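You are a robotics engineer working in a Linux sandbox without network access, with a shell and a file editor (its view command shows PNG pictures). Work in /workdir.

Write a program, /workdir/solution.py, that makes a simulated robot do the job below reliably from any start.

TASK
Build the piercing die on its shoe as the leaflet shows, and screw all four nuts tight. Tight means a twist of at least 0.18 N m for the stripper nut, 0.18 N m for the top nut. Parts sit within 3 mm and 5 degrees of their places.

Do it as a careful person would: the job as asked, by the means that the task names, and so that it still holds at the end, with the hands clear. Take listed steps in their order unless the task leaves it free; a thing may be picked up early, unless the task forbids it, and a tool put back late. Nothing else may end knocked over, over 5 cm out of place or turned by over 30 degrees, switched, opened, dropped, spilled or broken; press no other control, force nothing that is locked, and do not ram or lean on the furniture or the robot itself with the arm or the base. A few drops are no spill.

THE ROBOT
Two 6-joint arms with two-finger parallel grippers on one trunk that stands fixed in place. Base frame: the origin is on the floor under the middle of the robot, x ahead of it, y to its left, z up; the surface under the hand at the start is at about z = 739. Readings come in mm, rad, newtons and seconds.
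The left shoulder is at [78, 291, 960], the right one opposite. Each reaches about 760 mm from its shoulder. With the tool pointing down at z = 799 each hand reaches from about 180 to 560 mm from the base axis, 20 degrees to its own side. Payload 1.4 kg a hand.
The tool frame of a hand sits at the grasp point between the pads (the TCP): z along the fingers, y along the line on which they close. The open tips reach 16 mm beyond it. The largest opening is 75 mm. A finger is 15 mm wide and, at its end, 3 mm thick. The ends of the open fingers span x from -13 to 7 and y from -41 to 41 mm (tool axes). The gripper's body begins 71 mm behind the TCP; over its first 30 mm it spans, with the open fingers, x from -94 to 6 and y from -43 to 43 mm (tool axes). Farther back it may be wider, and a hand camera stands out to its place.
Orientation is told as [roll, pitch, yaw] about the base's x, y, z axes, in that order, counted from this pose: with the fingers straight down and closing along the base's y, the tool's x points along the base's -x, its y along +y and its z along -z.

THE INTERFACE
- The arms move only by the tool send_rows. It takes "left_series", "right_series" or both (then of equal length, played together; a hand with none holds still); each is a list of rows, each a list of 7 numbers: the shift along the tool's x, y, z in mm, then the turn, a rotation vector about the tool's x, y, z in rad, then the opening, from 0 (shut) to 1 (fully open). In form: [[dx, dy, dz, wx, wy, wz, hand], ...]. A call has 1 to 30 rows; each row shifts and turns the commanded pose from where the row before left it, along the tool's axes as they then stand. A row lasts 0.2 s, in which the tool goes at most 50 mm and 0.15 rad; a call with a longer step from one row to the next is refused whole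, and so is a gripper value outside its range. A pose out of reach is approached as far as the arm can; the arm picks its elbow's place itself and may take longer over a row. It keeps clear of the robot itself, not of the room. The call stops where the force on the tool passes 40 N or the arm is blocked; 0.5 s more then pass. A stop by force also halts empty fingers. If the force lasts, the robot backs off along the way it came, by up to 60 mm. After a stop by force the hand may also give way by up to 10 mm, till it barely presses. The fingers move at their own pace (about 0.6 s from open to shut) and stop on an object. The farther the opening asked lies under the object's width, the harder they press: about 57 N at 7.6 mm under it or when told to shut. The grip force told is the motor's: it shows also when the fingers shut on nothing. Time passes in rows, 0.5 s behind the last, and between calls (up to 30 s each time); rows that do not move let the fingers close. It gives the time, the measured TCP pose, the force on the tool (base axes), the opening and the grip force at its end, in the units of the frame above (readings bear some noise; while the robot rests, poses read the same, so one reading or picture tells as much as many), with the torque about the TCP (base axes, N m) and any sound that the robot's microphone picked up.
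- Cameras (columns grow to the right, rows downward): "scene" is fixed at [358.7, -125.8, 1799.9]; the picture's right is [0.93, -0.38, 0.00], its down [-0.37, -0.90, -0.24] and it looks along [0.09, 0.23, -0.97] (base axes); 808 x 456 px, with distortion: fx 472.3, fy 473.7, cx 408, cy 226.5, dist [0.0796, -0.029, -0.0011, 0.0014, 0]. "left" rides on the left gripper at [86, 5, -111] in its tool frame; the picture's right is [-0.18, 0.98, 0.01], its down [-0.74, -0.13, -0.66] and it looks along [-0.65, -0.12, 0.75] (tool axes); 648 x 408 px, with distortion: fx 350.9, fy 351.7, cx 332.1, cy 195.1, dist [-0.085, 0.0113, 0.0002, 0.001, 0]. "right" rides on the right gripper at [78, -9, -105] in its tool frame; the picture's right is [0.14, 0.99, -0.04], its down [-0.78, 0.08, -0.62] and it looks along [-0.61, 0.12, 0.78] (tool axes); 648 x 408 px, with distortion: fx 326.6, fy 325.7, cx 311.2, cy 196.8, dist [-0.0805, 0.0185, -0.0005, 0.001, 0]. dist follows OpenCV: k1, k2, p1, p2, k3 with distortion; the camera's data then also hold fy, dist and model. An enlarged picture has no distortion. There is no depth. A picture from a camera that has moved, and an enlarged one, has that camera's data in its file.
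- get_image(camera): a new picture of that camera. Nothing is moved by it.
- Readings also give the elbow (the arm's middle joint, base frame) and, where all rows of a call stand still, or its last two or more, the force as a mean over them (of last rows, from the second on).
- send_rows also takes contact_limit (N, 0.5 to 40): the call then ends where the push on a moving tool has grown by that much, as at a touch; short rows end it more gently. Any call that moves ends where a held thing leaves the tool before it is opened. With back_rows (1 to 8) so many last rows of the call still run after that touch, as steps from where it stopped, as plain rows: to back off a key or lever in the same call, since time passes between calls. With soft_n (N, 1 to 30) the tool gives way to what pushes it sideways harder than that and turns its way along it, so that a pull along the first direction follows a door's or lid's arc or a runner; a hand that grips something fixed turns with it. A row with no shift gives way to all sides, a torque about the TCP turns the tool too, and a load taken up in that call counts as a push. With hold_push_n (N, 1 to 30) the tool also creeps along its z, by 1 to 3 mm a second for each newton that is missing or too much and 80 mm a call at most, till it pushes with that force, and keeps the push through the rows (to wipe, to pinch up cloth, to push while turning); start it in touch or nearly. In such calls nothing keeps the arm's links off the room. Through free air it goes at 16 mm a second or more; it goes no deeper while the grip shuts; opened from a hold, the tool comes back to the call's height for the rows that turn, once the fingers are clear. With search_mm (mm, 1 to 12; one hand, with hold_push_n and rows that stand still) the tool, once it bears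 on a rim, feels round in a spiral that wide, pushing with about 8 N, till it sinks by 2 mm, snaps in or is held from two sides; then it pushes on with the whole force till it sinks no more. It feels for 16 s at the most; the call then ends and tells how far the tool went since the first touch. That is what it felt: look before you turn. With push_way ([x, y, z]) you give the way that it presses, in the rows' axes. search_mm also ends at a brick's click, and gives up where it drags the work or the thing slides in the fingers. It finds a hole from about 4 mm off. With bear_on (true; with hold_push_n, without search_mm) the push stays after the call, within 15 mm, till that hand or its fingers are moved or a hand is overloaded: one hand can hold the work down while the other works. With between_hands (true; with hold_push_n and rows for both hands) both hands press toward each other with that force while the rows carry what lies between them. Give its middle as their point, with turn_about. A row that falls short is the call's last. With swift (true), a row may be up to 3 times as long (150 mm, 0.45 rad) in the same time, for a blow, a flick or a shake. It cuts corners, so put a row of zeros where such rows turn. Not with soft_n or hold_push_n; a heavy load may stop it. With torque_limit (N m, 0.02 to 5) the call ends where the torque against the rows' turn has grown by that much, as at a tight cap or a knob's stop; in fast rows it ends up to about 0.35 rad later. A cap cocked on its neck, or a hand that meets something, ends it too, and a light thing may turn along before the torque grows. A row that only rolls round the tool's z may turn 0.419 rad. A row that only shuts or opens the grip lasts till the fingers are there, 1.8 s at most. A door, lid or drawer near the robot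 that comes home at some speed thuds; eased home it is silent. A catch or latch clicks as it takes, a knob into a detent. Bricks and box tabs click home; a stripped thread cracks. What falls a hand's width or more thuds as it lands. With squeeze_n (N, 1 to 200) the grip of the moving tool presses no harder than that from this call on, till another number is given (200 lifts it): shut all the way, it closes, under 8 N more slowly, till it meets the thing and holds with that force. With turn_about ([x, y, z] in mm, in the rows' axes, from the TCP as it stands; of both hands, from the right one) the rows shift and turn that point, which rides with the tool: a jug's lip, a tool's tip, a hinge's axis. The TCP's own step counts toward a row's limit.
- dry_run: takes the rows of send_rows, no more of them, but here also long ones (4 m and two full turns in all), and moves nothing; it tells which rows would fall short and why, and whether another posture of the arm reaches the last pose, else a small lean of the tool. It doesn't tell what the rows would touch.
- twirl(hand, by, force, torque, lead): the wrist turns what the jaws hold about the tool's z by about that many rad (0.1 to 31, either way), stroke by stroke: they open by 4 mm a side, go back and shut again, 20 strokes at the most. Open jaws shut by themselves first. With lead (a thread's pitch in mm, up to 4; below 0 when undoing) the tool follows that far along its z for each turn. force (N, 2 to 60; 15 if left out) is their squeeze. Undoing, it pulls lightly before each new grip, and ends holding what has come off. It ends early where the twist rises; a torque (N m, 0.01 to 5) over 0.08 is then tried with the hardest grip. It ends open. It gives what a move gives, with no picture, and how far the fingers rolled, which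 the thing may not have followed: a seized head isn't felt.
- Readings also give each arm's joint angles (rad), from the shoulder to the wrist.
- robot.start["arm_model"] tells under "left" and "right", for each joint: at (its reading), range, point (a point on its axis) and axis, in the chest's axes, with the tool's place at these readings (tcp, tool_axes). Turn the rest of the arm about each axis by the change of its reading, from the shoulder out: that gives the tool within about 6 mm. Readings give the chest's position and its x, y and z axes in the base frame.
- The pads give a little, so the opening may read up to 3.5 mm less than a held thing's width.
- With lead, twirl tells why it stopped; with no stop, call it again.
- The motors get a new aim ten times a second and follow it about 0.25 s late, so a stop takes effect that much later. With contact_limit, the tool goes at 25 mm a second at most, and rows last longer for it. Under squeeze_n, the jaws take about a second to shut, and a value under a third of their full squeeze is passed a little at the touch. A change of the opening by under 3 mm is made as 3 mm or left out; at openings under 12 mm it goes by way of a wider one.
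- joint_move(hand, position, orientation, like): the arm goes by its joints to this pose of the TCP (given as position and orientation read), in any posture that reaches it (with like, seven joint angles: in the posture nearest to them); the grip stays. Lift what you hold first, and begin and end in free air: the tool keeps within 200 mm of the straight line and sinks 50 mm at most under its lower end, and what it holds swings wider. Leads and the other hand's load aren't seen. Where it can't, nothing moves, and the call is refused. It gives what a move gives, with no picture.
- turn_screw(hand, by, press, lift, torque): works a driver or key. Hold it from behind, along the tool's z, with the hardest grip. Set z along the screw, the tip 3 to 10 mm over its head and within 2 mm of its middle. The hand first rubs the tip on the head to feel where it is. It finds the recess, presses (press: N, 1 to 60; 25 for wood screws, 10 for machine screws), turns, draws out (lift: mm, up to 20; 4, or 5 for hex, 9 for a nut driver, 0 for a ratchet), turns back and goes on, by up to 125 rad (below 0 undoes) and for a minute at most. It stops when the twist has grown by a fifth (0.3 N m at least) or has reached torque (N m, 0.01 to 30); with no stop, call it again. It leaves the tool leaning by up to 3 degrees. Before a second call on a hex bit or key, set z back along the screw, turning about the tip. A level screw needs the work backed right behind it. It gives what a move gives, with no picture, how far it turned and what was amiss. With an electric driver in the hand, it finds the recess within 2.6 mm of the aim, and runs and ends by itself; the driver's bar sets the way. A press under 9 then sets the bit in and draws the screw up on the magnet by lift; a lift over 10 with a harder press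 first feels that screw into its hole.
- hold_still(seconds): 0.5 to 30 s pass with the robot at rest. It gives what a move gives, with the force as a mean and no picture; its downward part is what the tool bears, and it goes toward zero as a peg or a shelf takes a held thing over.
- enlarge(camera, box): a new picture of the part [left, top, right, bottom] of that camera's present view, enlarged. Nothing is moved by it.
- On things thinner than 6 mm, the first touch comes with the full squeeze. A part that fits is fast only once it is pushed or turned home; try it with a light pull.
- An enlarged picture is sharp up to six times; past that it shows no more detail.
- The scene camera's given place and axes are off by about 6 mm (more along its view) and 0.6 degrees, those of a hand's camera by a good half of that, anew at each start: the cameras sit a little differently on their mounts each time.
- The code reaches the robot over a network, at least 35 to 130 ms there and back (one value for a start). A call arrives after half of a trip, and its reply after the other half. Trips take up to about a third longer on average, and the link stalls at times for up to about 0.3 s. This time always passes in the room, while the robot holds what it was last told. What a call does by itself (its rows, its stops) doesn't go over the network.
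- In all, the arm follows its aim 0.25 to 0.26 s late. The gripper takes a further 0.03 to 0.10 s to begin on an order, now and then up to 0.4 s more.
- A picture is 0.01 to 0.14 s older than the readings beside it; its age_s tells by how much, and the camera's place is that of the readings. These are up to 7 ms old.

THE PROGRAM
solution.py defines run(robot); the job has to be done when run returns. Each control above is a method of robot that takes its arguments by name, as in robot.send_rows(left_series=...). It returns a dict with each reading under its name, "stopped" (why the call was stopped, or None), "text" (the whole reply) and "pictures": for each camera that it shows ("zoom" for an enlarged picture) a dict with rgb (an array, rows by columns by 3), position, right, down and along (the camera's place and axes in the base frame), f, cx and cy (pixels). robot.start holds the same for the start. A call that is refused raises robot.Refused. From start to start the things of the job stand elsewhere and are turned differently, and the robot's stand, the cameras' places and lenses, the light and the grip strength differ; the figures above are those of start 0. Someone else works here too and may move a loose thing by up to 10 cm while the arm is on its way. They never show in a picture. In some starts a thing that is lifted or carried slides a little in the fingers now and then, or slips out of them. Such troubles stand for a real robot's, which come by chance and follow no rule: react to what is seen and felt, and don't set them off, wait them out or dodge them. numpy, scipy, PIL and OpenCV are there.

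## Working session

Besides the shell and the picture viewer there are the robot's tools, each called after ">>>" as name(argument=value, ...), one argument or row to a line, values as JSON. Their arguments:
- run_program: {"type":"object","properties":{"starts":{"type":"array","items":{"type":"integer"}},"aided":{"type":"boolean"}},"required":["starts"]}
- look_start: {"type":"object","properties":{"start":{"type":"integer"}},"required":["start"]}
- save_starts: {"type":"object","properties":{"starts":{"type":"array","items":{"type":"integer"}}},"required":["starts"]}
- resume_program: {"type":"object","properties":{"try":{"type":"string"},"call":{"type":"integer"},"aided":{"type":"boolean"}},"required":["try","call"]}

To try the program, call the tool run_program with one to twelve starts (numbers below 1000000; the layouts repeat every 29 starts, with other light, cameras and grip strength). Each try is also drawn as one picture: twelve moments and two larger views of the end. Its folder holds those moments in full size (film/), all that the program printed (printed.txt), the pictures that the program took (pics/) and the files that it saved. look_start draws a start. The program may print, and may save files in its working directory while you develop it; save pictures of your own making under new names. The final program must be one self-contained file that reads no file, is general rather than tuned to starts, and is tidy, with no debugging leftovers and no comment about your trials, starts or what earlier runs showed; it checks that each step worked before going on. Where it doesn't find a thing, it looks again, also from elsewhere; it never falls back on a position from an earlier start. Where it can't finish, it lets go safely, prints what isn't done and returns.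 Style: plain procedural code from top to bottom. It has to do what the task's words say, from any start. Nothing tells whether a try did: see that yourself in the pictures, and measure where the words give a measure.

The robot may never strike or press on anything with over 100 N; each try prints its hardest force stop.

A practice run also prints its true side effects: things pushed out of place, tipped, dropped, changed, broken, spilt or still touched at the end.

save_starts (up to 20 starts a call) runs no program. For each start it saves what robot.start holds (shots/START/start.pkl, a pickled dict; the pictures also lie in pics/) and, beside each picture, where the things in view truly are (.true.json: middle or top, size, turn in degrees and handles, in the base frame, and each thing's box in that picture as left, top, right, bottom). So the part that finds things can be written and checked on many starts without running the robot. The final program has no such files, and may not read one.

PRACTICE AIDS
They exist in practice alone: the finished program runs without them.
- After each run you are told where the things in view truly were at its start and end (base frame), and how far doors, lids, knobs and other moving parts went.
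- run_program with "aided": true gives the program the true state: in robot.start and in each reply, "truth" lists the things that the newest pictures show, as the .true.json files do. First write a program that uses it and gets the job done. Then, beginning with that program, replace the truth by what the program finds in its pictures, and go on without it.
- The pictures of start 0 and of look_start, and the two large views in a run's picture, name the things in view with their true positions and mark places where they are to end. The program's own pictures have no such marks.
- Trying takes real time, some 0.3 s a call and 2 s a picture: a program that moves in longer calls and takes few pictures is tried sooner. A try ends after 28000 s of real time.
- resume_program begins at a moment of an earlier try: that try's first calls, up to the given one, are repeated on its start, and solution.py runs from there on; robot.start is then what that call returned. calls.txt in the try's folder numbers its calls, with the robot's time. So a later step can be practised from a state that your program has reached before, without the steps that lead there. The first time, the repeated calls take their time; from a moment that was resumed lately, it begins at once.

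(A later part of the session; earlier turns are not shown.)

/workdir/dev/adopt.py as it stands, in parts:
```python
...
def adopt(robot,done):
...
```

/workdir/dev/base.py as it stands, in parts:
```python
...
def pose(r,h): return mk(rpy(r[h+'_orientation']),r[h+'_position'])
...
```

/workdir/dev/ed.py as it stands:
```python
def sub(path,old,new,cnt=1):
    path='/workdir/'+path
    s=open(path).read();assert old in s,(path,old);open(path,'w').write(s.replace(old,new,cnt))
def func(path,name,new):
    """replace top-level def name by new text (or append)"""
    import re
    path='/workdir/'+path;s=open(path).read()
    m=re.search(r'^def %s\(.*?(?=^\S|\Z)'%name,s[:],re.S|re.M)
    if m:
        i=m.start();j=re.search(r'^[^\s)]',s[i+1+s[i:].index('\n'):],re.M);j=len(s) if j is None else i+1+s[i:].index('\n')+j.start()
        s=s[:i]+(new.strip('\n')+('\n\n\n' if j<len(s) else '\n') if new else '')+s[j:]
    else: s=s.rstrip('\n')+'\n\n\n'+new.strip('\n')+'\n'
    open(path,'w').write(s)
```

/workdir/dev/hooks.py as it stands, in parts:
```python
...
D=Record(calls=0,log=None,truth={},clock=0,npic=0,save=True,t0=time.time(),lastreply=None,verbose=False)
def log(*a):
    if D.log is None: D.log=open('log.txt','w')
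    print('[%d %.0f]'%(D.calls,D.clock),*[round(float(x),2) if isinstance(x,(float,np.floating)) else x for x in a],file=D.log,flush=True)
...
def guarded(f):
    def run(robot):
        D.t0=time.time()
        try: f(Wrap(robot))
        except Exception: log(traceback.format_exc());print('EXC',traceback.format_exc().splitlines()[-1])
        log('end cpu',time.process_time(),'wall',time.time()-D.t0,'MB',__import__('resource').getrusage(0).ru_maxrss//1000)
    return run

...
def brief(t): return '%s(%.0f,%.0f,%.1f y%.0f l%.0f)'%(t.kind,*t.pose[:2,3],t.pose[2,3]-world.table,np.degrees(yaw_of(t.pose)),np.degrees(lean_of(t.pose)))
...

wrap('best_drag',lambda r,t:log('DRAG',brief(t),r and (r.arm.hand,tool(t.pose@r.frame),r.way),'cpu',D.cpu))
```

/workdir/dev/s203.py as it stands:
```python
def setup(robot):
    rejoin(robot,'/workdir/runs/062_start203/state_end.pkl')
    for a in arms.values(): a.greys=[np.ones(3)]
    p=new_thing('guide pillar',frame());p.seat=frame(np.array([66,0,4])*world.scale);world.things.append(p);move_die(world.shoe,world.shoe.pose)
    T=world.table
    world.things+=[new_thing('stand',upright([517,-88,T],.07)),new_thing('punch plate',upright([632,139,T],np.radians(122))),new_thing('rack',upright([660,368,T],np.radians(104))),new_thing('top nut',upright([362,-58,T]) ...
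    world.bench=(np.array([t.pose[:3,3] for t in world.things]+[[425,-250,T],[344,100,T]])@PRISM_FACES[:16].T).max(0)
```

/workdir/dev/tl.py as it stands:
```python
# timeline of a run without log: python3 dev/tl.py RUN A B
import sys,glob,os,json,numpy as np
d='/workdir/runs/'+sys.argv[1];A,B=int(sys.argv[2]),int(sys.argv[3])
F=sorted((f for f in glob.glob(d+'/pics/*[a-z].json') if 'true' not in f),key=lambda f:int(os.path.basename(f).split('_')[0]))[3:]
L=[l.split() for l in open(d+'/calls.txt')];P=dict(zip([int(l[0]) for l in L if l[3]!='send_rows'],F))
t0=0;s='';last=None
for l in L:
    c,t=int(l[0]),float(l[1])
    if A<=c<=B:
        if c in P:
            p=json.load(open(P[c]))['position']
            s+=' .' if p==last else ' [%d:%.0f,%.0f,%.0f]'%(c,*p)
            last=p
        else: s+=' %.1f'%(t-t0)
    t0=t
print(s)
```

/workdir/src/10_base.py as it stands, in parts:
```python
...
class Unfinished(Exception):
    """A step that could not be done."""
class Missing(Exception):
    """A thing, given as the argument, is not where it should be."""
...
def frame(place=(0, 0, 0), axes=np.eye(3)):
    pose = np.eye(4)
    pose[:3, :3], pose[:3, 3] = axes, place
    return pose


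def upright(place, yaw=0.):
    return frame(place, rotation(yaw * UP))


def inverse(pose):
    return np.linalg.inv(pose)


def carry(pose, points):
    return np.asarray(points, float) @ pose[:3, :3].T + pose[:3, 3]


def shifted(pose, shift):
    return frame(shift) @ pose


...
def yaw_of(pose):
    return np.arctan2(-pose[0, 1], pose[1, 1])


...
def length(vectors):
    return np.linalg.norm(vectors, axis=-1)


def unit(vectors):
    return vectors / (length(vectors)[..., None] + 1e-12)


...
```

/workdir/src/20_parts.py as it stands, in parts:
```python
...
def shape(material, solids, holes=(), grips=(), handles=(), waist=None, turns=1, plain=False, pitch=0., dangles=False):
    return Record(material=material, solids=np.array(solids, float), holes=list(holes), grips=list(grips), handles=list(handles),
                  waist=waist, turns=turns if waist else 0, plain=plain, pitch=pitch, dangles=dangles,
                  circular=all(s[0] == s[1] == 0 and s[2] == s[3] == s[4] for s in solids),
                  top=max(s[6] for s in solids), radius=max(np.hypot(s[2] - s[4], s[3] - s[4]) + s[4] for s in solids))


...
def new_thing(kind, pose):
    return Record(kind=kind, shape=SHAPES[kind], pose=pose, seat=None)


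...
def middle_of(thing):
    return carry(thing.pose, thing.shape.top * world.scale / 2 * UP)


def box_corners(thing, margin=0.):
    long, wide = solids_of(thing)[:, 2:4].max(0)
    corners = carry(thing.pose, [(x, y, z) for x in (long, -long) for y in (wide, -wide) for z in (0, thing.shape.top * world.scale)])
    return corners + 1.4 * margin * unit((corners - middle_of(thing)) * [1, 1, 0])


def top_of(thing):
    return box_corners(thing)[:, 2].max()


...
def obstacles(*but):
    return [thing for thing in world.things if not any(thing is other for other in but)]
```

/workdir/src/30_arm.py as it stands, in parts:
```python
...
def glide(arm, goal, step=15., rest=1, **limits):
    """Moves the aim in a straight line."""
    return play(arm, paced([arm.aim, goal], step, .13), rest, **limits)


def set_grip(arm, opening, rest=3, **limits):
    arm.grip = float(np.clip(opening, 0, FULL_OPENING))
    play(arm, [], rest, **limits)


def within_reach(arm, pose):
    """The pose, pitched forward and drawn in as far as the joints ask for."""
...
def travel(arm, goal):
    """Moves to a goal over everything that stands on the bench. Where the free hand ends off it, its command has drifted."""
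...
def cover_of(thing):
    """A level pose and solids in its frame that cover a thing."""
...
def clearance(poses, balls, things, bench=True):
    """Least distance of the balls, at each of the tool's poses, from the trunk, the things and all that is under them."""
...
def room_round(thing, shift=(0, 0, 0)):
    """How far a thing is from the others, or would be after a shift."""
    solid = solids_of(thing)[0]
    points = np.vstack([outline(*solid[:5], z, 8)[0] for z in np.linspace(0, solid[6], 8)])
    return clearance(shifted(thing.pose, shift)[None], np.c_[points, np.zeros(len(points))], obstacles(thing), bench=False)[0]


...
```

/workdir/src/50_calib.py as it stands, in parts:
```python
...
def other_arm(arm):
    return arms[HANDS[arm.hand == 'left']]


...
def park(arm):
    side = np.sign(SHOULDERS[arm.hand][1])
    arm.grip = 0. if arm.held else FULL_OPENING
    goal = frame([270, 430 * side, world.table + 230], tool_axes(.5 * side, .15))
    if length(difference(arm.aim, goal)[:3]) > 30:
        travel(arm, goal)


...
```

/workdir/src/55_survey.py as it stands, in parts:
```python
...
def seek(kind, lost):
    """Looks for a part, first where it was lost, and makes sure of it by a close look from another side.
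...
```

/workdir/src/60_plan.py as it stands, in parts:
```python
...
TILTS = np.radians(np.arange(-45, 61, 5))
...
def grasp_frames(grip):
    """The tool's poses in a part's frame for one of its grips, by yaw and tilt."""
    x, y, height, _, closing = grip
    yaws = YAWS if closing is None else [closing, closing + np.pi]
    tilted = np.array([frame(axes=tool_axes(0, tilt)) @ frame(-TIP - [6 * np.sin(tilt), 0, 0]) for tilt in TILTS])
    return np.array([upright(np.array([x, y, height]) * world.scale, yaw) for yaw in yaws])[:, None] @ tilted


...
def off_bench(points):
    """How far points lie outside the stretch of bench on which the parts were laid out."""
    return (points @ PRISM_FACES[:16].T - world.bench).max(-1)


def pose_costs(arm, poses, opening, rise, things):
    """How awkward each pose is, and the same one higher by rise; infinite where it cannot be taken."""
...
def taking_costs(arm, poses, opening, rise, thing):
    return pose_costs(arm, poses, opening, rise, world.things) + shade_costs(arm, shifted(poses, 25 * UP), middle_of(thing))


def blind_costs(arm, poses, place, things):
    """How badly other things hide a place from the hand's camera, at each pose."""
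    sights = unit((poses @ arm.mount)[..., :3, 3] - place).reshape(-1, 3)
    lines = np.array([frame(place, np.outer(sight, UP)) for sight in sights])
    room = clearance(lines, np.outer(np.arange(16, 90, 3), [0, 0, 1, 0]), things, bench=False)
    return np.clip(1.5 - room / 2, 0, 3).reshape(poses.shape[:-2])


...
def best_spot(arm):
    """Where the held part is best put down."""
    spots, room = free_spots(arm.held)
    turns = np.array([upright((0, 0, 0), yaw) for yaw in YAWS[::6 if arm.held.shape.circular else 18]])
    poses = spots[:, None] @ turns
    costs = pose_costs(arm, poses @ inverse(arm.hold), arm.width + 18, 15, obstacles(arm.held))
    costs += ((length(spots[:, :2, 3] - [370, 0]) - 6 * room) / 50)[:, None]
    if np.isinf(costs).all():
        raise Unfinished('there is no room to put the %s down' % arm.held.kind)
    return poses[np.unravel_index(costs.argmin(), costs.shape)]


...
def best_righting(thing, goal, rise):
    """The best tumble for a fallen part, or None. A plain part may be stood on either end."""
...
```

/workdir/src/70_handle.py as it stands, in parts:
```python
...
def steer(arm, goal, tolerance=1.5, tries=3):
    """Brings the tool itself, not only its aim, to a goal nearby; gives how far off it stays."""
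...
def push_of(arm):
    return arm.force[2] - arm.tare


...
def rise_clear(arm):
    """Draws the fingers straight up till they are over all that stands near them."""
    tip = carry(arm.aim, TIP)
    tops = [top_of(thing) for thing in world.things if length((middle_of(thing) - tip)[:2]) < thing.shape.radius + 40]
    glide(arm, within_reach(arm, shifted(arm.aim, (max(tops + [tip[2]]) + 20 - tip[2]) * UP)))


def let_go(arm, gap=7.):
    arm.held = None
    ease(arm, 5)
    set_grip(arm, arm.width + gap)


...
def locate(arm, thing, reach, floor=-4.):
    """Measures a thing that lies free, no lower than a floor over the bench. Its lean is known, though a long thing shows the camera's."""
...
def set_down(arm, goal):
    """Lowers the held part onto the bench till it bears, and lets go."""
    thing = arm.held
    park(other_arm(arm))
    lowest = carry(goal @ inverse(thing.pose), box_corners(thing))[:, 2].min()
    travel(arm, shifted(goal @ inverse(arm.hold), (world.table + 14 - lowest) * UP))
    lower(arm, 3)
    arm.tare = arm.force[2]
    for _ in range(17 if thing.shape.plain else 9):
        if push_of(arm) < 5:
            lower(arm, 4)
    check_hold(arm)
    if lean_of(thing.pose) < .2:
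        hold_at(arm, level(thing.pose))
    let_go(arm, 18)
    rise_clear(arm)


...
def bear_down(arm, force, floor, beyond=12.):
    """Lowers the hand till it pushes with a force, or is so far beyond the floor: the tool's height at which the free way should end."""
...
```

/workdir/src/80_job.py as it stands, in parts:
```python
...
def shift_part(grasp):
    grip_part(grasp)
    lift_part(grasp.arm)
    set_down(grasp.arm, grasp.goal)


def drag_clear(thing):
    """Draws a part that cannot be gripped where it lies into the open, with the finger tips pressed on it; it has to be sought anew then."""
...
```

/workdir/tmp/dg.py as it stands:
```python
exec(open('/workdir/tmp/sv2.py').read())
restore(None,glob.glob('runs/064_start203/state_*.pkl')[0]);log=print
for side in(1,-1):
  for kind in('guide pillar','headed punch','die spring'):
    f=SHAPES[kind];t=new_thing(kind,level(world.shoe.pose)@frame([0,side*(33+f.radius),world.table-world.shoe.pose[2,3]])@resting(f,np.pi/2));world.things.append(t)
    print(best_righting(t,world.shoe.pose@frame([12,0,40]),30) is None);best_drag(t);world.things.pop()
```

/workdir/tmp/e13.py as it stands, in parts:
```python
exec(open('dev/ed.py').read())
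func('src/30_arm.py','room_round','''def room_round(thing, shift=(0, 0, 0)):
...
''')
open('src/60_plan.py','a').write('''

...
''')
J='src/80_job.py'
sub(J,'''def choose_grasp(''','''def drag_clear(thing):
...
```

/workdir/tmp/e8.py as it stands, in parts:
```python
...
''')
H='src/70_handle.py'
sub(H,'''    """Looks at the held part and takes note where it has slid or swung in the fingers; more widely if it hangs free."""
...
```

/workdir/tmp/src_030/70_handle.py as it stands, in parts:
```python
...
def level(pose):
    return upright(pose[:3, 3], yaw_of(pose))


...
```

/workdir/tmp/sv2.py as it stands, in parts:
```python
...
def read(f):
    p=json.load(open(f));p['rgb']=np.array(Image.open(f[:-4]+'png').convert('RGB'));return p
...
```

```bash
cd /workdir; grep -v "   fit\|travel\|steer\| two\|cand\|TRUTH\|cross\|lying\|FIT" runs/066_start203/log.txt | cut -c1-170 | head -70
```

```text
[4 1202] the guide pillar hangs askew in the fingers
[4 1202] SET_DOWN [380.     0.   735.92]
[26 1238]   set down
[26 1238] DRAG guide pillar(381,-1,-57.3 y-0 l0) ('right', '(382,0,787 y130 t0)', array([35.,  0.,  0.])) cpu 0.18
[30 1250] RAISE choose_grasp Missing guide pillar at locate 79
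[31 1250] SEEK guide pillar guide pillar(381,-1,-57.3 y-0 l0)
[35 1260] SEEK found guide pillar(424,-85,6.9 y136 l90)
[35 1260] GRIP guide pillar(424,-85,6.9 y136 l90) left cost inf take (384,-47,752 y136 t45) give (470,87,755 y84 t45)
[40 1275]   ! send_rows stopped in row 5 (left hand): the force on the tool passed its limit at 48 N (the readings are from after the stop); the commanded pose is now the
[42 1276]   ! send_rows stopped in row 4 (left hand): the force on the tool passed its limit at 53 N (the readings are from after the stop); the commanded pose is now the
[44 1277]   ! send_rows None {'left hand out of reach, approached as far as the arm can': 'row 1 (row 1: joint 6 at its end (1 is at the shoulder); short by 2.0 mm and 0.
[45 1278]   ! send_rows None {'left hand out of reach, approached as far as the arm can': 'row 1 (row 1: joint 6 at its end (1 is at the shoulder); short by 3.0 mm and 0.
[46 1279]   ! send_rows None {'left hand out of reach, approached as far as the arm can': 'row 1 (row 1: joint 6 at its end (1 is at the shoulder); short by 3.0 mm and 0.
[47 1280]   ! send_rows None {'left hand out of reach, approached as far as the arm can': 'row 1 (row 1: joint 6 at its end (1 is at the shoulder); short by 3.0 mm and 0.
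[48 1280]   ! send_rows None {'left hand out of reach, approached as far as the arm can': 'row 1 (row 1: joint 6 at its end (1 is at the shoulder); short by 3.0 mm and 0.
[49 1281]   ! send_rows None {'left hand out of reach, approached as far as the arm can': 'row 1 (row 1: joint 6 at its end (1 is at the shoulder); short by 3.0 mm and 0.
[50 1282]   ! send_rows None {'left hand out of reach, approached as far as the arm can': 'row 1 (row 1: joint 6 at its end (1 is at the shoulder); short by 3.0 mm and 0.
[51 1283]   ! send_rows None {'left hand out of reach, approached as far as the arm can': 'row 1 (row 1: joint 6 at its end (1 is at the shoulder); short by 2.0 mm and 0.
[53 1285] RAISE grip_part Unfinished the fingers do not get round the guide pillar at grip_part 102
[53 1285] GRIP guide pillar(357,-21,6.9 y-44 l90) right cost 2.07 take (407,-69,753 y-44 t35) give (392,15,810 y30 t55)
[72 1314] RAISE grip_part Missing guide pillar at grip_part 106
[73 1314] SEEK guide pillar guide pillar(357,-21,6.9 y-44 l90)
[77 1323] SEEK found guide pillar(443,-63,6.9 y135 l90)
[77 1323] GRIP guide pillar(443,-63,6.9 y135 l90) right cost 1.33 take (395,-15,753 y135 t30) give (409,0,810 y0 t60)
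[94 1344]   gripped 12.9 of 13.76 guide pillar(442,-60,6.9 y134 l90)
[96 1346] SET_DOWN [419.72   0.   741.65]
[106 1365]   set down
[106 1365] RAISE choose_grasp Missing guide pillar at choose_grasp 46
[107 1365] SEEK guide pillar guide pillar(424,2,0.5 y-1 l0)
[112 1378] SEEK found guide pillar(426,1,-0.0 y2 l0)
[112 1378] GRIP guide pillar(426,1,-0.0 y2 l0) left cost 4.49 take (423,0,800 y12 t25) give (519,7,804 y-16 t25)
[124 1392]   gripped 12.9 of 13.76 guide pillar(425,1,1.2 y2 l0)
[129 1397]   LOOKOUT (424,-203,980 y60 t43) worker (517,8,838 y-16 t23) cpu 0.02
[134 1403]   miss [  1.2   0.3 -24.7  -0.9  -1.4   0. ] axis [  1.2   0.3 -24.7] push 0.0 
[139 1407]   miss [  0.1   0.  -11.7  -0.4  -0.9   0. ] axis [  0.1   0.  -11.7] push 0.35 
[141 1411]    bear 2 10 10.78 over floor -1.11
[144 1411]   miss [-0.  -0.   1.4 -0.1 -0.4  0.1] axis [-0.  -0.   1.4] push 10.78 
[144 1411]   WORK True 14
[144 1411]   inserted
[152 1424]    height 0.74 85 
[152 1424] DONE guide pillar -66 wall 234
[152 1424] CHECKPOINT 10 call 152
[152 1424] end cpu 22.42 wall 233.57 MB 173
```

```bash
cd /workdir && dev/W 066_start203 53 94 200 | grep -v "lying\|cand\|TRUTH"; ls runs/066_start203/pics | wc -l; python3 dev/tl.py 066_start203 868 912
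```

```text
[53 1285] RAISE grip_part Unfinished the fingers do not get round the guide pillar at grip_part 102
[53 1285] FIT guide pillar -66
[53 1285] GRIP guide pillar(357,-21,6.9 y-44 l90) right cost 2.07 take (407,-69,753 y-44 t35) give (392,15,810 y30 t55)
[55 1294] travel left (270,430,966 y29 t9) miss [ 5.8 -0.1 2.7 0.4 0.5 -0.6]
[56 1298] travel right (407,-69,792 y-44 t35) miss [ 3.9 -2.8 0.5 -0.1 0. -0.7]
[59 1301] steer 2 [-1.9 -0.3 -1.4 -0.3 0. 0.3]
[63 1304] steer 3 [ 0.2 1.4 4.3 0.6 0.4 -0. ]
[69 1310] steer 4 [ 0.5 -0.4 0.1 -0.1 -0.1 -0.1]
[72 1314] RAISE grip_part Missing guide pillar at grip_part 106
[73 1314] SEEK guide pillar guide pillar(357,-21,6.9 y-44 l90)
[74 1318] travel right (369,-74,901 y10 t5) miss [ 2.3 -0.1 -4.1 -0.6 0.2 -0.5]
[76 1323] travel right (415,-31,810 y60 t20) miss [ 2.9 -2.3 -4. -0.3 0.1 -0.8]
[77 1323] SEEK found guide pillar(443,-63,6.9 y135 l90)
[77 1323] FIT guide pillar -66
[77 1323] GRIP guide pillar(443,-63,6.9 y135 l90) right cost 1.33 take (395,-15,753 y135 t30) give (409,0,810 y0 t60)
[78 1330] travel right (395,-15,793 y135 t30) miss [-0.1 -0.1 -2. 0.3 0.2 -0.2]
[80 1331] steer 1 [ 0.7 0.5 1.9 -0.1 -0.3 0. ]
[84 1335] steer 3 [ 0.7 -1.8 2.4 -0.9 -0.6 0.3]
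[93 1343] steer 8 [ 0. -1.4 1.5 -0.3 -0.1 -0.2]
[94 1344] gripped 12.9 of 13.76 guide pillar(442,-60,6.9 y134 l90)

84
 0.7 1.2 1.3 7.8 1.1 4.2 0.1 1.6 1.0 0.0 1.3 0.9 1.0 1.3 0.1 1.0 1.0 0.9 1.0 1.5 1.6 1.4 0.0 3.6 0.1 5.5 0.0 6.5 0.0 1.7 0.0 1.5 0.9 1.0 0.0 1.1 0.9 1.0 1.0 0.9 1.0 0.9 1.0 1.3 2.4
```

```bash
cd /workdir && awk '$4!="send_rows" && $1>865 && $1<905{printf "%s ",$1}' runs/066_start203/calls.txt; python3 dev/sh.py 4 066_start203 $(awk '$4!="send_rows" && $1>865 && $1<905{printf "c%s ",$1}' runs/066_start203/calls.txt)
```

```text
874 877 882 890 892 894 896 898 902 
```

View /workdir/tmp/a.png

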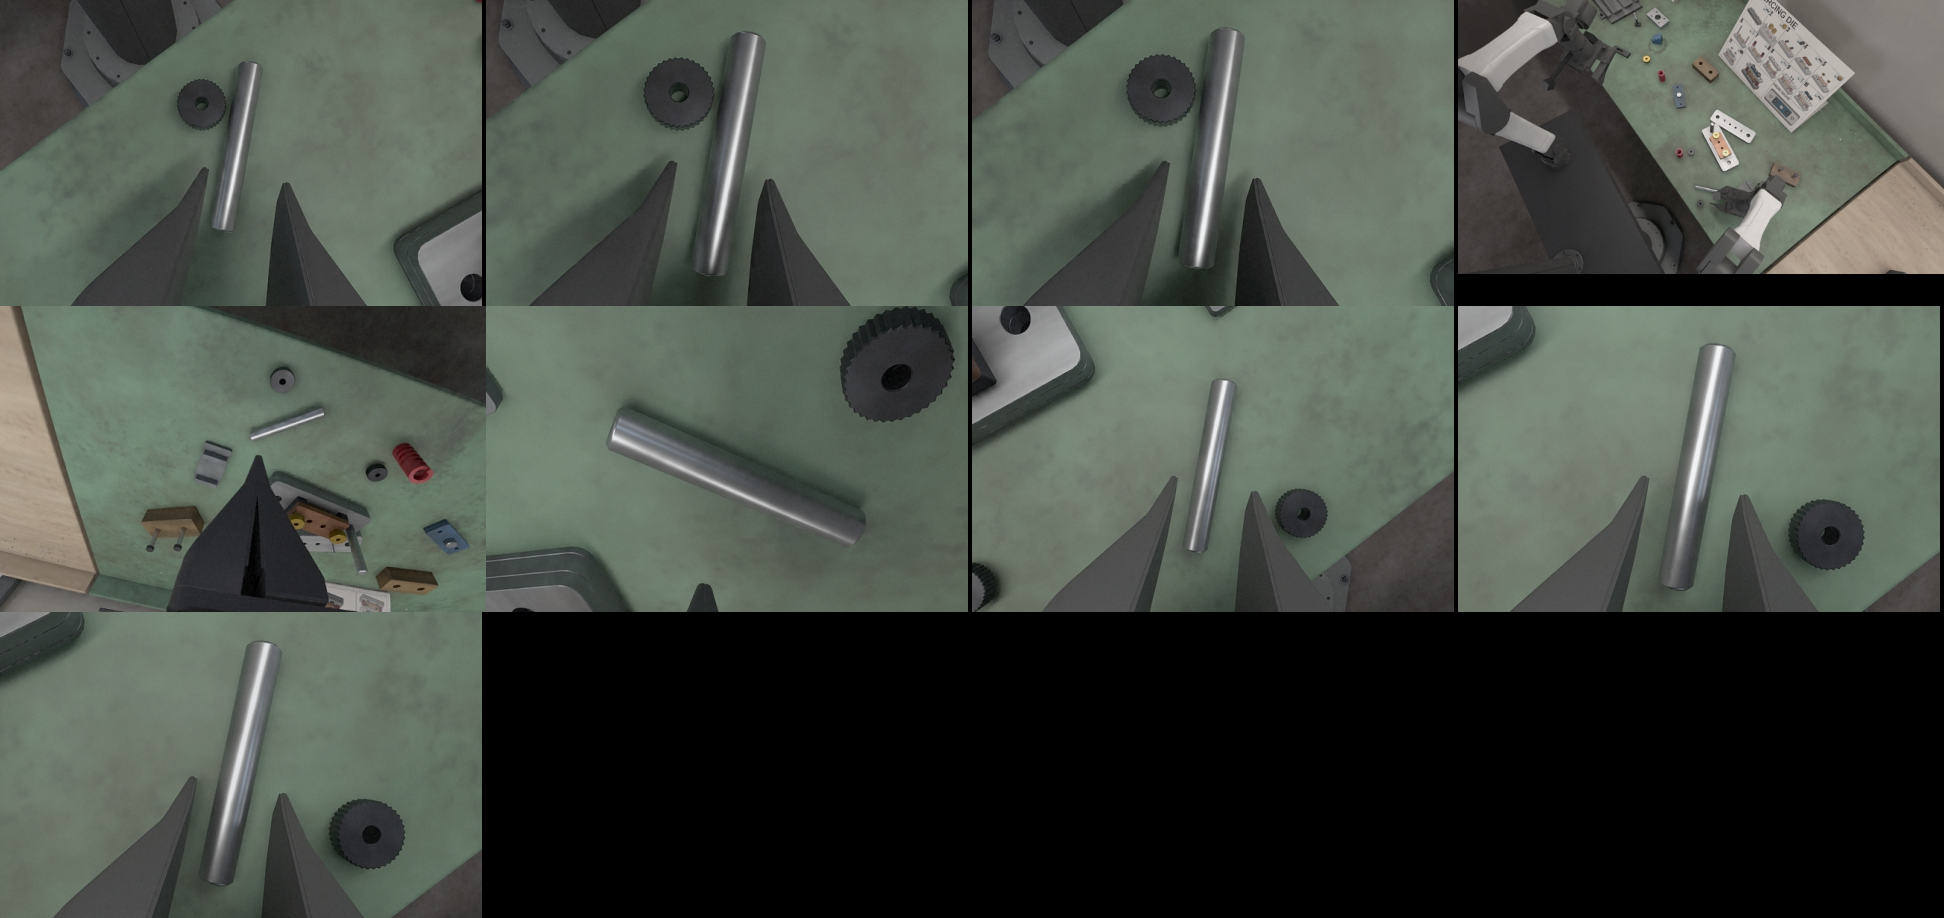

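```bash
cd /workdir && cat > tmp/e14.py <<'E'
exec(open('dev/ed.py').read())
sub('src/70_handle.py','''    let_go(arm, 18)
''','''    let_go(arm, 18)
    thing.pose = shifted(thing.pose, max(0, world.table - 4 - box_corners(thing)[:, 2].min()) * UP)
''')
sub('src/60_plan.py',"((length(spots[:, :2, 3] - [370, 0]) - 6 * room) / 50)","((length(spots[:, :2, 3] - [410, 0]) - 6 * room) / 50)")
E
python3 tmp/e14.py; cat > solution.py <<'E'
SRC='/workdir/src'
exec(open('/workdir/dev/hooks.py').read())
exec(open('/workdir/dev/adopt.py').read())
exec(open('/workdir/dev/s203.py').read())
D.limit=800
def wedge(th,side=1,x=-40):
    S=level(world.shoe.pose);best=None;r=th.shape.radius
    for arm in arms.values():
      for y0 in (0,np.pi):
        for y1 in (0,np.pi):
            fr=shifted(grasp_frames((0,0,0,0,0))[0],(1.5-r)*UP)
            takes=upright(middle_of(th),yaw_of(th.pose)+y0)@fr;gives=upright(np.r_[carry(S,[x,side*(33+r+20),0])[:2],world.table+r+3],yaw_of(S)+y1)@fr
            c=taking_costs(arm,takes,2*r+18,15,th)+pose_costs(arm,gives,2*r+18,15,obstacles(th))+6*TILTS**2;i=c.argmin()
            if not best or c[i]<best.cost: best=Record(cost=c[i],arm=arm,thing=th,frame=inverse(th.pose)@takes[i],width=7.8 if th.shape.dangles else 2*r,opening=2*r+18,goal=gives[i]@inverse(takes[i])@th.pose)
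    if not np.isfinite(best.cost): log('NOWEDGE');drag_clear(th)
    shift_part(best);arm=best.arm
    set_grip(arm,0);out=S[:3,1]*side
    g=shifted(best.goal@best.frame,(r+14)*out-1*UP)
    travel(arm,shifted(g,35*UP));steer(arm,g);glide(arm,shifted(arm.aim,-35*out),2);glide(arm,shifted(arm.aim,10*out),3);rise_clear(arm)
    log('WEDGED');D.wedged=True;raise Missing(th)
def trial(kind,lost):
    D.wedged=False
    for _ in range(8):
        try:
            seek(kind,lost);th=world.things[-1]
            if not D.wedged: wedge(th)
            if best_righting(th,world.shoe.pose@frame([-66,0,40]),30): log('FREE');return
            drag_clear(th)
        except Missing as m: lost=m.args[0];world.things=obstacles(lost)
def test(robot):
    setup(robot)
    try:
        seek('guide pillar',new_thing('guide pillar',upright([534,-73,world.table])));drag_clear(world.things[-1])
    except Missing as m: lost=m.args[0];world.things=obstacles(lost)
    trial('guide pillar',lost)
run=guarded(test)
E
```

```text
(no output)
```

>>> resume_program(
  try="048_start203",
  call=869,
)

```text
start 203: the program ran to its end; ended at 1509 s after 140 calls; force stops 0; side effects: none; picture: runs/067_start203/film.png
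truly, at the start (base frame, mm): die shoe middle [528.0, 78.0, 763.0], turned -95.0 degrees; stripper plate middle [517.0, -80.0, 760.0], turned 4.0 degrees; punch plate middle [630.0, 145.0, 756.0], turned 122.0 degrees; backing plate middle [510.0, 333.0, 749.0], turned 68.0 degrees; die button middle [425.0, -243.0, 747.0], turned 170.0 degrees; strip guide middle [426.0, 40.0, 745.0], turned -30.0 degrees; guide pillar middle [651.0, 398.0, 793.0], turned 52.0 degrees; die spring middle [494.0, 433.0, 764.0], turned 163.0 degrees; headed punch middle [648.0, -103.0, 777.0], turned -88.0 degrees; die button middle [584.0, 9.0, 747.0], turned 97.0 degrees; strip guide middle [456.0, 235.0, 745.0], turned -69.0 degrees; guide pillar middle [664.0, 346.0, 793.0], turned 75.0 degrees; die spring middle [392.0, 134.0, 764.0], turned 178.0 degrees; headed punch middle [674.0, -146.0, 777.0], turned 170.0 degrees; stripper nut middle [344.0, 106.0, 746.0], turned -18.0 degrees; top nut middle [362.0, -50.0, 746.0], turned 112.0 degrees
truly, at the end (base frame, mm): die shoe middle [527.0, 78.0, 763.0], turned -96.0 degrees; stripper plate middle [527.0, 78.0, 776.0], turned 84.0 degrees; punch plate middle [612.0, 120.0, 756.0], turned 115.0 degrees; backing plate middle [510.0, 333.0, 749.0], turned 68.0 degrees; strip guide middle [524.0, 42.0, 767.0], turned 84.0 degrees; guide pillar middle [534.0, 144.0, 789.0], turned -45.0 degrees; die spring middle [494.0, 433.0, 764.0], turned 163.0 degrees; headed punch middle [648.0, -103.0, 777.0], turned -88.0 degrees; strip guide middle [531.0, 114.0, 767.0], turned -96.0 degrees; guide pillar middle [540.0, -49.0, 746.0], turned -101.0 degrees; die spring middle [392.0, 134.0, 764.0], turned 178.0 degrees; headed punch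 middle [674.0, -146.0, 777.0], turned 170.0 degrees; stripper nut middle [531.0, 114.0, 787.0], turned -32.0 degrees; top nut middle [362.0, -50.0, 746.0], turned 112.0 degrees; stripper nut middle [523.0, 42.0, 787.0], turned 38.0 degrees; top nut middle [431.0, 120.0, 746.0], turned -142.0 degrees
```

```bash
cd /workdir; grep -v "   fit\|travel\|steer\| two\|cand\|TRUTH\|cross\|lying \[\]\|FIT" runs/067_start203/log.txt | cut -c1-170 | head -70
```

```text
[2 1249] SEEK guide pillar guide pillar(534,-73,0.0 y-0 l0)
[5 1257] lying ['guide pillar(581,-84,6.9 y169 l90)'] 1
[7 1262] lying ['guide pillar(581,-83,6.9 y170 l90)'] 2
[7 1262] SEEK found guide pillar(581,-83,6.9 y170 l90)
[7 1262] DRAG guide pillar(581,-83,6.9 y170 l90) ('right', '(533,-72,766 y-10 t20)', array([ 0., 35.,  0.])) cpu 0.21
[17 1276]    bear 2 5 6.08 over floor -0.31
[20 1282] SEEK guide pillar guide pillar(579,-79,6.9 y170 l90)
[22 1284] lying ['guide pillar(583,-76,6.9 y170 l90)'] 3
[24 1291] lying ['guide pillar(581,-77,6.9 y170 l90)'] 4
[24 1291] SEEK found guide pillar(581,-77,6.9 y170 l90)
[24 1291] NOWEDGE
[24 1291] DRAG guide pillar(581,-77,6.9 y170 l90) ('right', '(533,-65,765 y140 t10)', array([-13.39,  32.34,   0.  ])) cpu 0.23
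[30 1302]    bear 1 5 6.12 over floor 0.54
[33 1308] SEEK guide pillar guide pillar(586,-74,6.9 y170 l90)
[35 1313] lying ['guide pillar(583,-77,6.9 y169 l90)'] 5
[37 1319] lying ['guide pillar(580,-77,6.9 y170 l90)'] 6
[37 1319] SEEK found guide pillar(580,-77,6.9 y170 l90)
[37 1319] NOWEDGE
[37 1319] DRAG guide pillar(580,-77,6.9 y170 l90) ('right', '(531,-65,765 y140 t15)', array([-13.39,  32.34,   0.  ])) cpu 0.21
[45 1332]    bear 2 5 5.91 over floor 0.33
[48 1337] SEEK guide pillar guide pillar(583,-75,6.9 y170 l90)
[50 1343] lying ['guide pillar(585,-76,6.9 y169 l90)'] 7
[52 1349] lying ['guide pillar(584,-76,6.9 y170 l90)'] 8
[52 1349] SEEK found guide pillar(584,-76,6.9 y170 l90)
[52 1349] NOWEDGE
[52 1349] DRAG guide pillar(584,-76,6.9 y170 l90) ('right', '(535,-64,765 y140 t15)', array([-13.39,  32.34,   0.  ])) cpu 0.21
[62 1364]    bear 4 5 6.46 over floor -3.47
[65 1370] SEEK guide pillar guide pillar(584,-73,6.9 y170 l90)
[67 1375] lying ['guide pillar(583,-76,6.9 y169 l90)'] 9
[69 1381] lying ['guide pillar(583,-76,6.9 y170 l90)'] 10
[69 1381] SEEK found guide pillar(583,-76,6.9 y170 l90)
[69 1381] NOWEDGE
[69 1381] DRAG guide pillar(583,-76,6.9 y170 l90) ('right', '(534,-67,766 y20 t20)', array([-13.39,  32.34,   0.  ])) cpu 0.21
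[80 1396]    bear 2 5 5.8 over floor -0.6
[83 1401] SEEK guide pillar guide pillar(581,-73,6.9 y170 l90)
[85 1403] lying ['guide pillar(494,-54,6.9 y-11 l90)'] 11
[87 1409] lying ['guide pillar(584,-71,6.9 y170 l90)', 'guide pillar(476,-89,6.9 y-3 l90)'] 12
[87 1409] SEEK found guide pillar(584,-71,6.9 y170 l90)
[87 1409] NOWEDGE
[87 1409] DRAG guide pillar(584,-71,6.9 y170 l90) ('right', '(535,-62,766 y10 t20)', array([-24.75,  24.75,   0.  ])) cpu 0.23
[96 1422]    bear 2 5 11.32 over floor -1.56
[99 1427] SEEK guide pillar guide pillar(579,-67,6.9 y170 l90)
[101 1429] lying ['guide pillar(581,-78,6.9 y169 l90)'] 13
[103 1435] lying ['guide pillar(580,-78,6.9 y170 l90)'] 14
[103 1435] SEEK found guide pillar(580,-78,6.9 y170 l90)
[103 1435] NOWEDGE
[103 1435] DRAG guide pillar(580,-78,6.9 y170 l90) ('right', '(531,-65,765 y140 t15)', array([-13.39,  32.34,   0.  ])) cpu 0.23
[110 1447]    bear 1 5 6.84 over floor 0.32
[113 1453] SEEK guide pillar guide pillar(581,-76,6.9 y170 l90)
[115 1458] lying ['guide pillar(582,-77,6.9 y169 l90)'] 15
[117 1464] lying ['guide pillar(581,-77,6.9 y170 l90)'] 16
[117 1464] SEEK found guide pillar(581,-77,6.9 y170 l90)
[117 1464] NOWEDGE
[117 1464] DRAG guide pillar(581,-77,6.9 y170 l90) ('right', '(533,-65,765 y140 t10)', array([-13.39,  32.34,   0.  ])) cpu 0.21
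[124 1476]    bear 2 5 7.82 over floor -0.68
[127 1482] SEEK guide pillar guide pillar(582,-74,6.9 y170 l90)
[129 1487] lying ['guide pillar(582,-74,6.9 y169 l90)'] 17
[131 1493] lying ['guide pillar(581,-75,6.9 y170 l90)'] 18
[131 1493] SEEK found guide pillar(581,-75,6.9 y170 l90)
[131 1493] NOWEDGE
[131 1493] DRAG guide pillar(581,-75,6.9 y170 l90) ('right', '(533,-66,766 y20 t20)', array([ 0., 35.,  0.])) cpu 0.21
[138 1504]    bear 2 5 7.69 over floor -1.38
[140 1509] end cpu 52.27 wall 226.59 MB 133
```

```bash
cd /workdir && python3 dev/sh.py 4 067_start203 $(awk '$4!="send_rows" && $1>873 && $1<922{printf "c%s ",$1}' runs/067_start203/calls.txt); sed -n 884,890p runs/067_start203/calls.txt
```

```text
884 1273.4 s send_rows
885 1275.1 s send_rows
886 1276.5 s send_rows
887 1280.0 s send_rows
888 1282.2 s send_rows
889 1282.3 s get_image
890 1284.5 s send_rows
```

View /workdir/tmp/a.png

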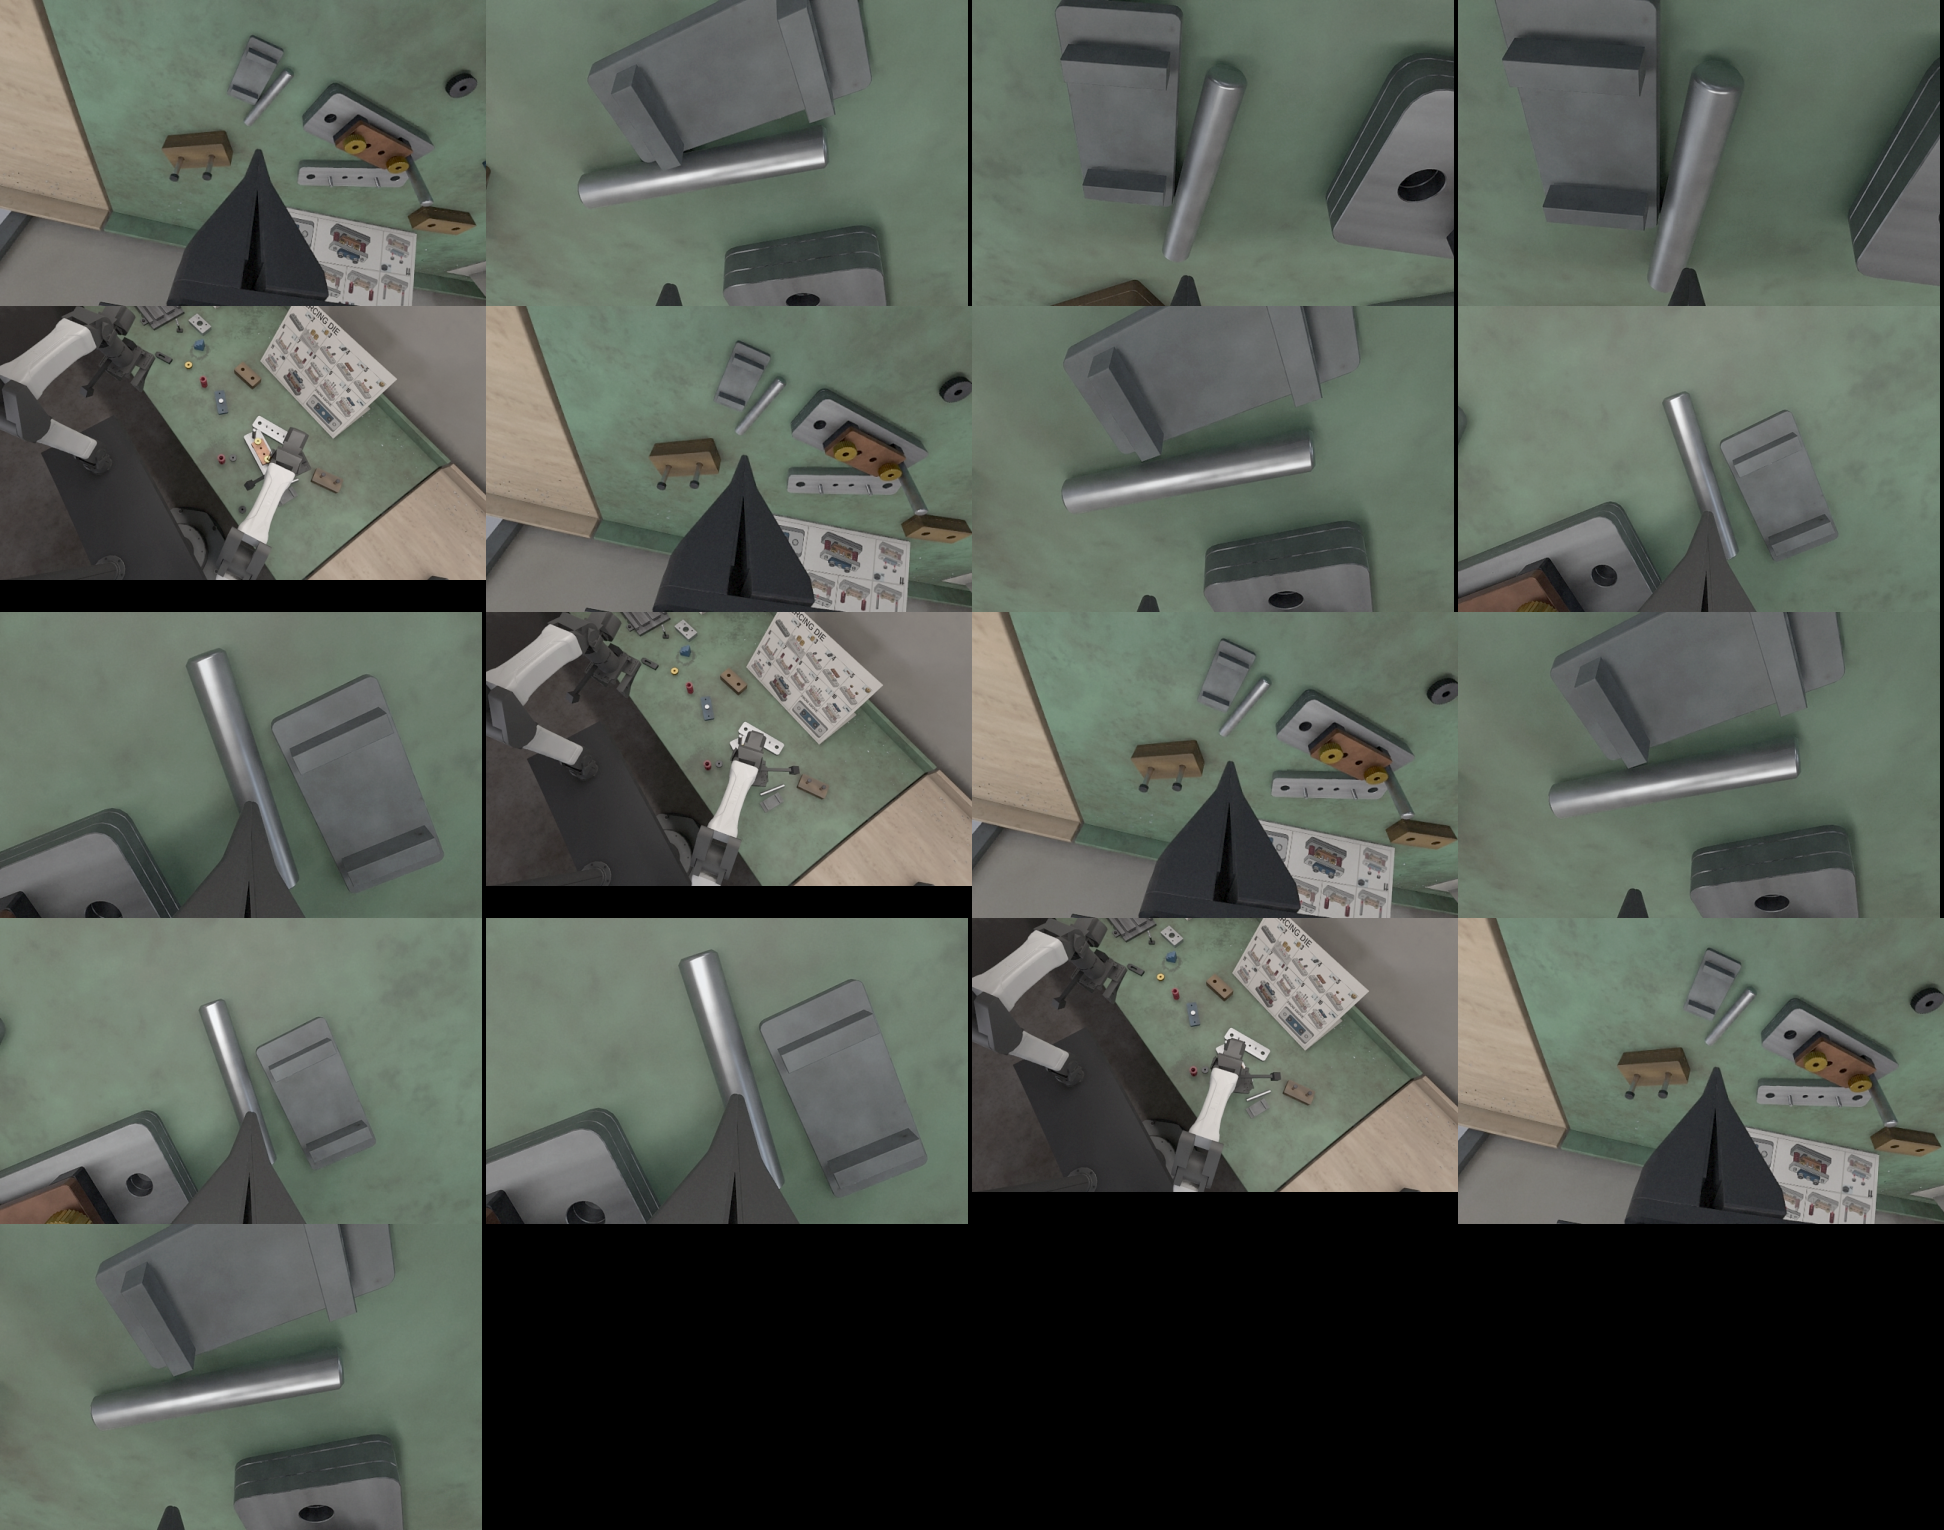

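```bash
cd /workdir && cat > tmp/e15.py <<'E'
exec(open('dev/ed.py').read())
func('src/60_plan.py','best_drag','''def shoves(thing):
    """The places behind a part from which it can be pushed into the open, each with its way and cost. A round part would roll sideways."""
    (pose, solids), room = cover_of(thing), min(room_round(thing), 0)
    middle = np.r_[pose[:2, 3], box_corners(thing)[:, 2].min() + 3]
    for quarter in range(0, 4, 1 + thing.shape.circular):
        ahead, aside = (pose @ upright((0, 0, 0), quarter * np.pi / 2))[:3, :2].T
        ways = np.outer(np.arange(20, 111, 15), ahead)
        ends = np.array([frame(middle + way) for way in ways])
        costs = length(ways) / 15 - clearance(ends, np.array([[0, 0, 0, solids[0, 3]]]), obstacles(thing), bench=False)
        costs += np.maximum(off_bench(middle + ways), 0) / 3 + 50 * np.cumsum([room_round(thing, way) < room - 4 for way in ways])
        for offset in (-3, 0, 3):
            yield middle - (solids[0, 2 + quarter % 2] + 13) * ahead + offset * aside, ways[costs.argmin()], costs.min() + abs(offset) / 2


def best_shove(thing):
    """The hand, its pose behind a part and the way along which it best pushes that part into the open; or None."""
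    plans, others = [], obstacles(thing)
    for place, way, cost in shoves(thing):
        poses, way = shifted(grasp_frames((0, 0, 0, 0, None))[:, 1::2], place), way + 9 * unit(way)
        for arm in arms.values():
            costs = taking_costs(arm, poses, 0, 40, thing) + blind_costs(arm, shifted(poses, 25 * UP), middle_of(thing), others)
            costs += sum(pose_costs(arm, shifted(poses, part * way), 0, 20, others) for part in (.5, 1)) / 2 + 10 * TILTS[1::2] ** 2
            pose = poses[np.unravel_index(costs.argmin(), costs.shape)]
            plans.append(Record(cost=cost + costs.min(), arm=arm, frame=inverse(thing.pose) @ pose, way=way))
    return min((plan for plan in plans if np.isfinite(plan.cost)), key=lambda plan: plan.cost, default=None)
''')
J='src/80_job.py'
func(J,'drag_clear','''def shove_clear(thing):
    """Pushes a part that cannot be gripped where it lies into the open with the finger tips; it has to be sought anew then."""
    plan = best_shove(thing)
    if not plan:
        world.things = obstacles(thing)
        raise Unfinished('a %s cannot be taken where it lies' % thing.kind)
    arm, over = plan.arm, top_of(thing) - carry(thing.pose @ plan.frame, TIP)[2]
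    park(other_arm(arm))
    arm.grip = 0.
    travel(arm, shifted(thing.pose @ plan.frame, (over + 35) * UP))
    try:
        for reach, height in ((22, over + 15), (5, 4)):
            locate(arm, thing, reach)
            steer(arm, within_reach(arm, shifted(thing.pose @ plan.frame, height * UP)))
        arm.tare = min(arm.force[2], 5)
        bear_down(arm, 4, arm.pose[2, 3] - 5, 8)
        glide(arm, shifted(arm.aim, (2 + max(push_of(arm), 0) / 1.5) * UP), 4)
        glide(arm, shifted(arm.aim, plan.way), 5, contact_limit=20)
    finally:
        rise_clear(arm)
    raise Missing(thing)
''')
s=open(J).read().replace('drag_clear(','shove_clear(');open(J,'w').write(s)
s=open('dev/hooks.py').read().replace("'best_drag'","'best_shove'").replace("'DRAG',brief(t),r and (","'SHOVE',brief(t),r and (round(r.cost,1),");open('dev/hooks.py','w').write(s)
E
python3 tmp/e15.py; sed -i 's/best_drag/best_shove/' tmp/dg.py; cat >> tmp/dg.py <<'E'
world.things=[t for t in world.things if t.seat is None or t.seat[0,3]>-60]
S=level(world.shoe.pose);r=6.9;fr=shifted(grasp_frames((0,0,0,0,0))[0],(1.5-r)*UP)
for arm in arms.values():
  for y1 in(0,np.pi):
    gives=upright(np.r_[carry(S,[-30,(33+r+26),0])[:2],world.table+r+3],yaw_of(S)+y1)@fr
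    print(arm.hand,y1,pose_costs(arm,gives,2*r+18,15,world.things))
E
python3 tmp/dg.py
```

```text
True
SHOVE guide pillar(484,31,6.9 y84 l90) (np.float64(-2.8), 'left', '(478,17,755 y-140 t10)', array([ 12.97, 118.29,   0.  ])) cpu 1.3507369880000002
True
SHOVE headed punch(487,47,6.4 y84 l90) (np.float64(-1.3), 'left', '(480,31,754 y-130 t20)', array([ 12.97, 118.29,   0.  ])) cpu 1.326582621
True
SHOVE die spring(482,52,11.9 y84 l90) (np.float64(-5.3), 'left', '(476,38,755 y-130 t10)', array([ 12.97, 118.29,   0.  ])) cpu 1.263639683000001
True
SHOVE guide pillar(564,22,6.9 y84 l90) (np.float64(38.6), 'left', '(565,16,754 y-90 t40)', array([ 3.16, 28.83,  0.  ])) cpu 0.5380680160000004
True
SHOVE headed punch(565,39,6.4 y84 l90) (np.float64(36.3), 'left', '(567,32,754 y-90 t40)', array([ 3.16, 28.83,  0.  ])) cpu 0.5581346889999992
True
SHOVE die spring(571,43,11.9 y84 l90) None cpu 0.5418666259999991
left 0 [ inf  inf  inf  inf  inf 5.08 2.8  2.36 2.7  2.93 3.59 4.11  inf  inf  inf  inf  inf  inf  inf  inf  inf  inf]
left 3.141592653589793 [ inf  inf  inf  inf  inf  inf  inf 1.98 0.74 1.07 0.44 1.4  1.26 0.49 1.22 0.52 0.57 0.39 2.07  inf  inf  inf]
right 0 [ inf  inf  inf  inf  inf  inf  inf  inf  inf  inf  inf  inf 2.67 1.64 1.18 1.26 0.31 1.53 2.1   inf  inf  inf]
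right 3.141592653589793 [inf inf inf inf inf inf inf inf inf inf inf inf inf inf inf inf inf inf inf inf inf inf]
```

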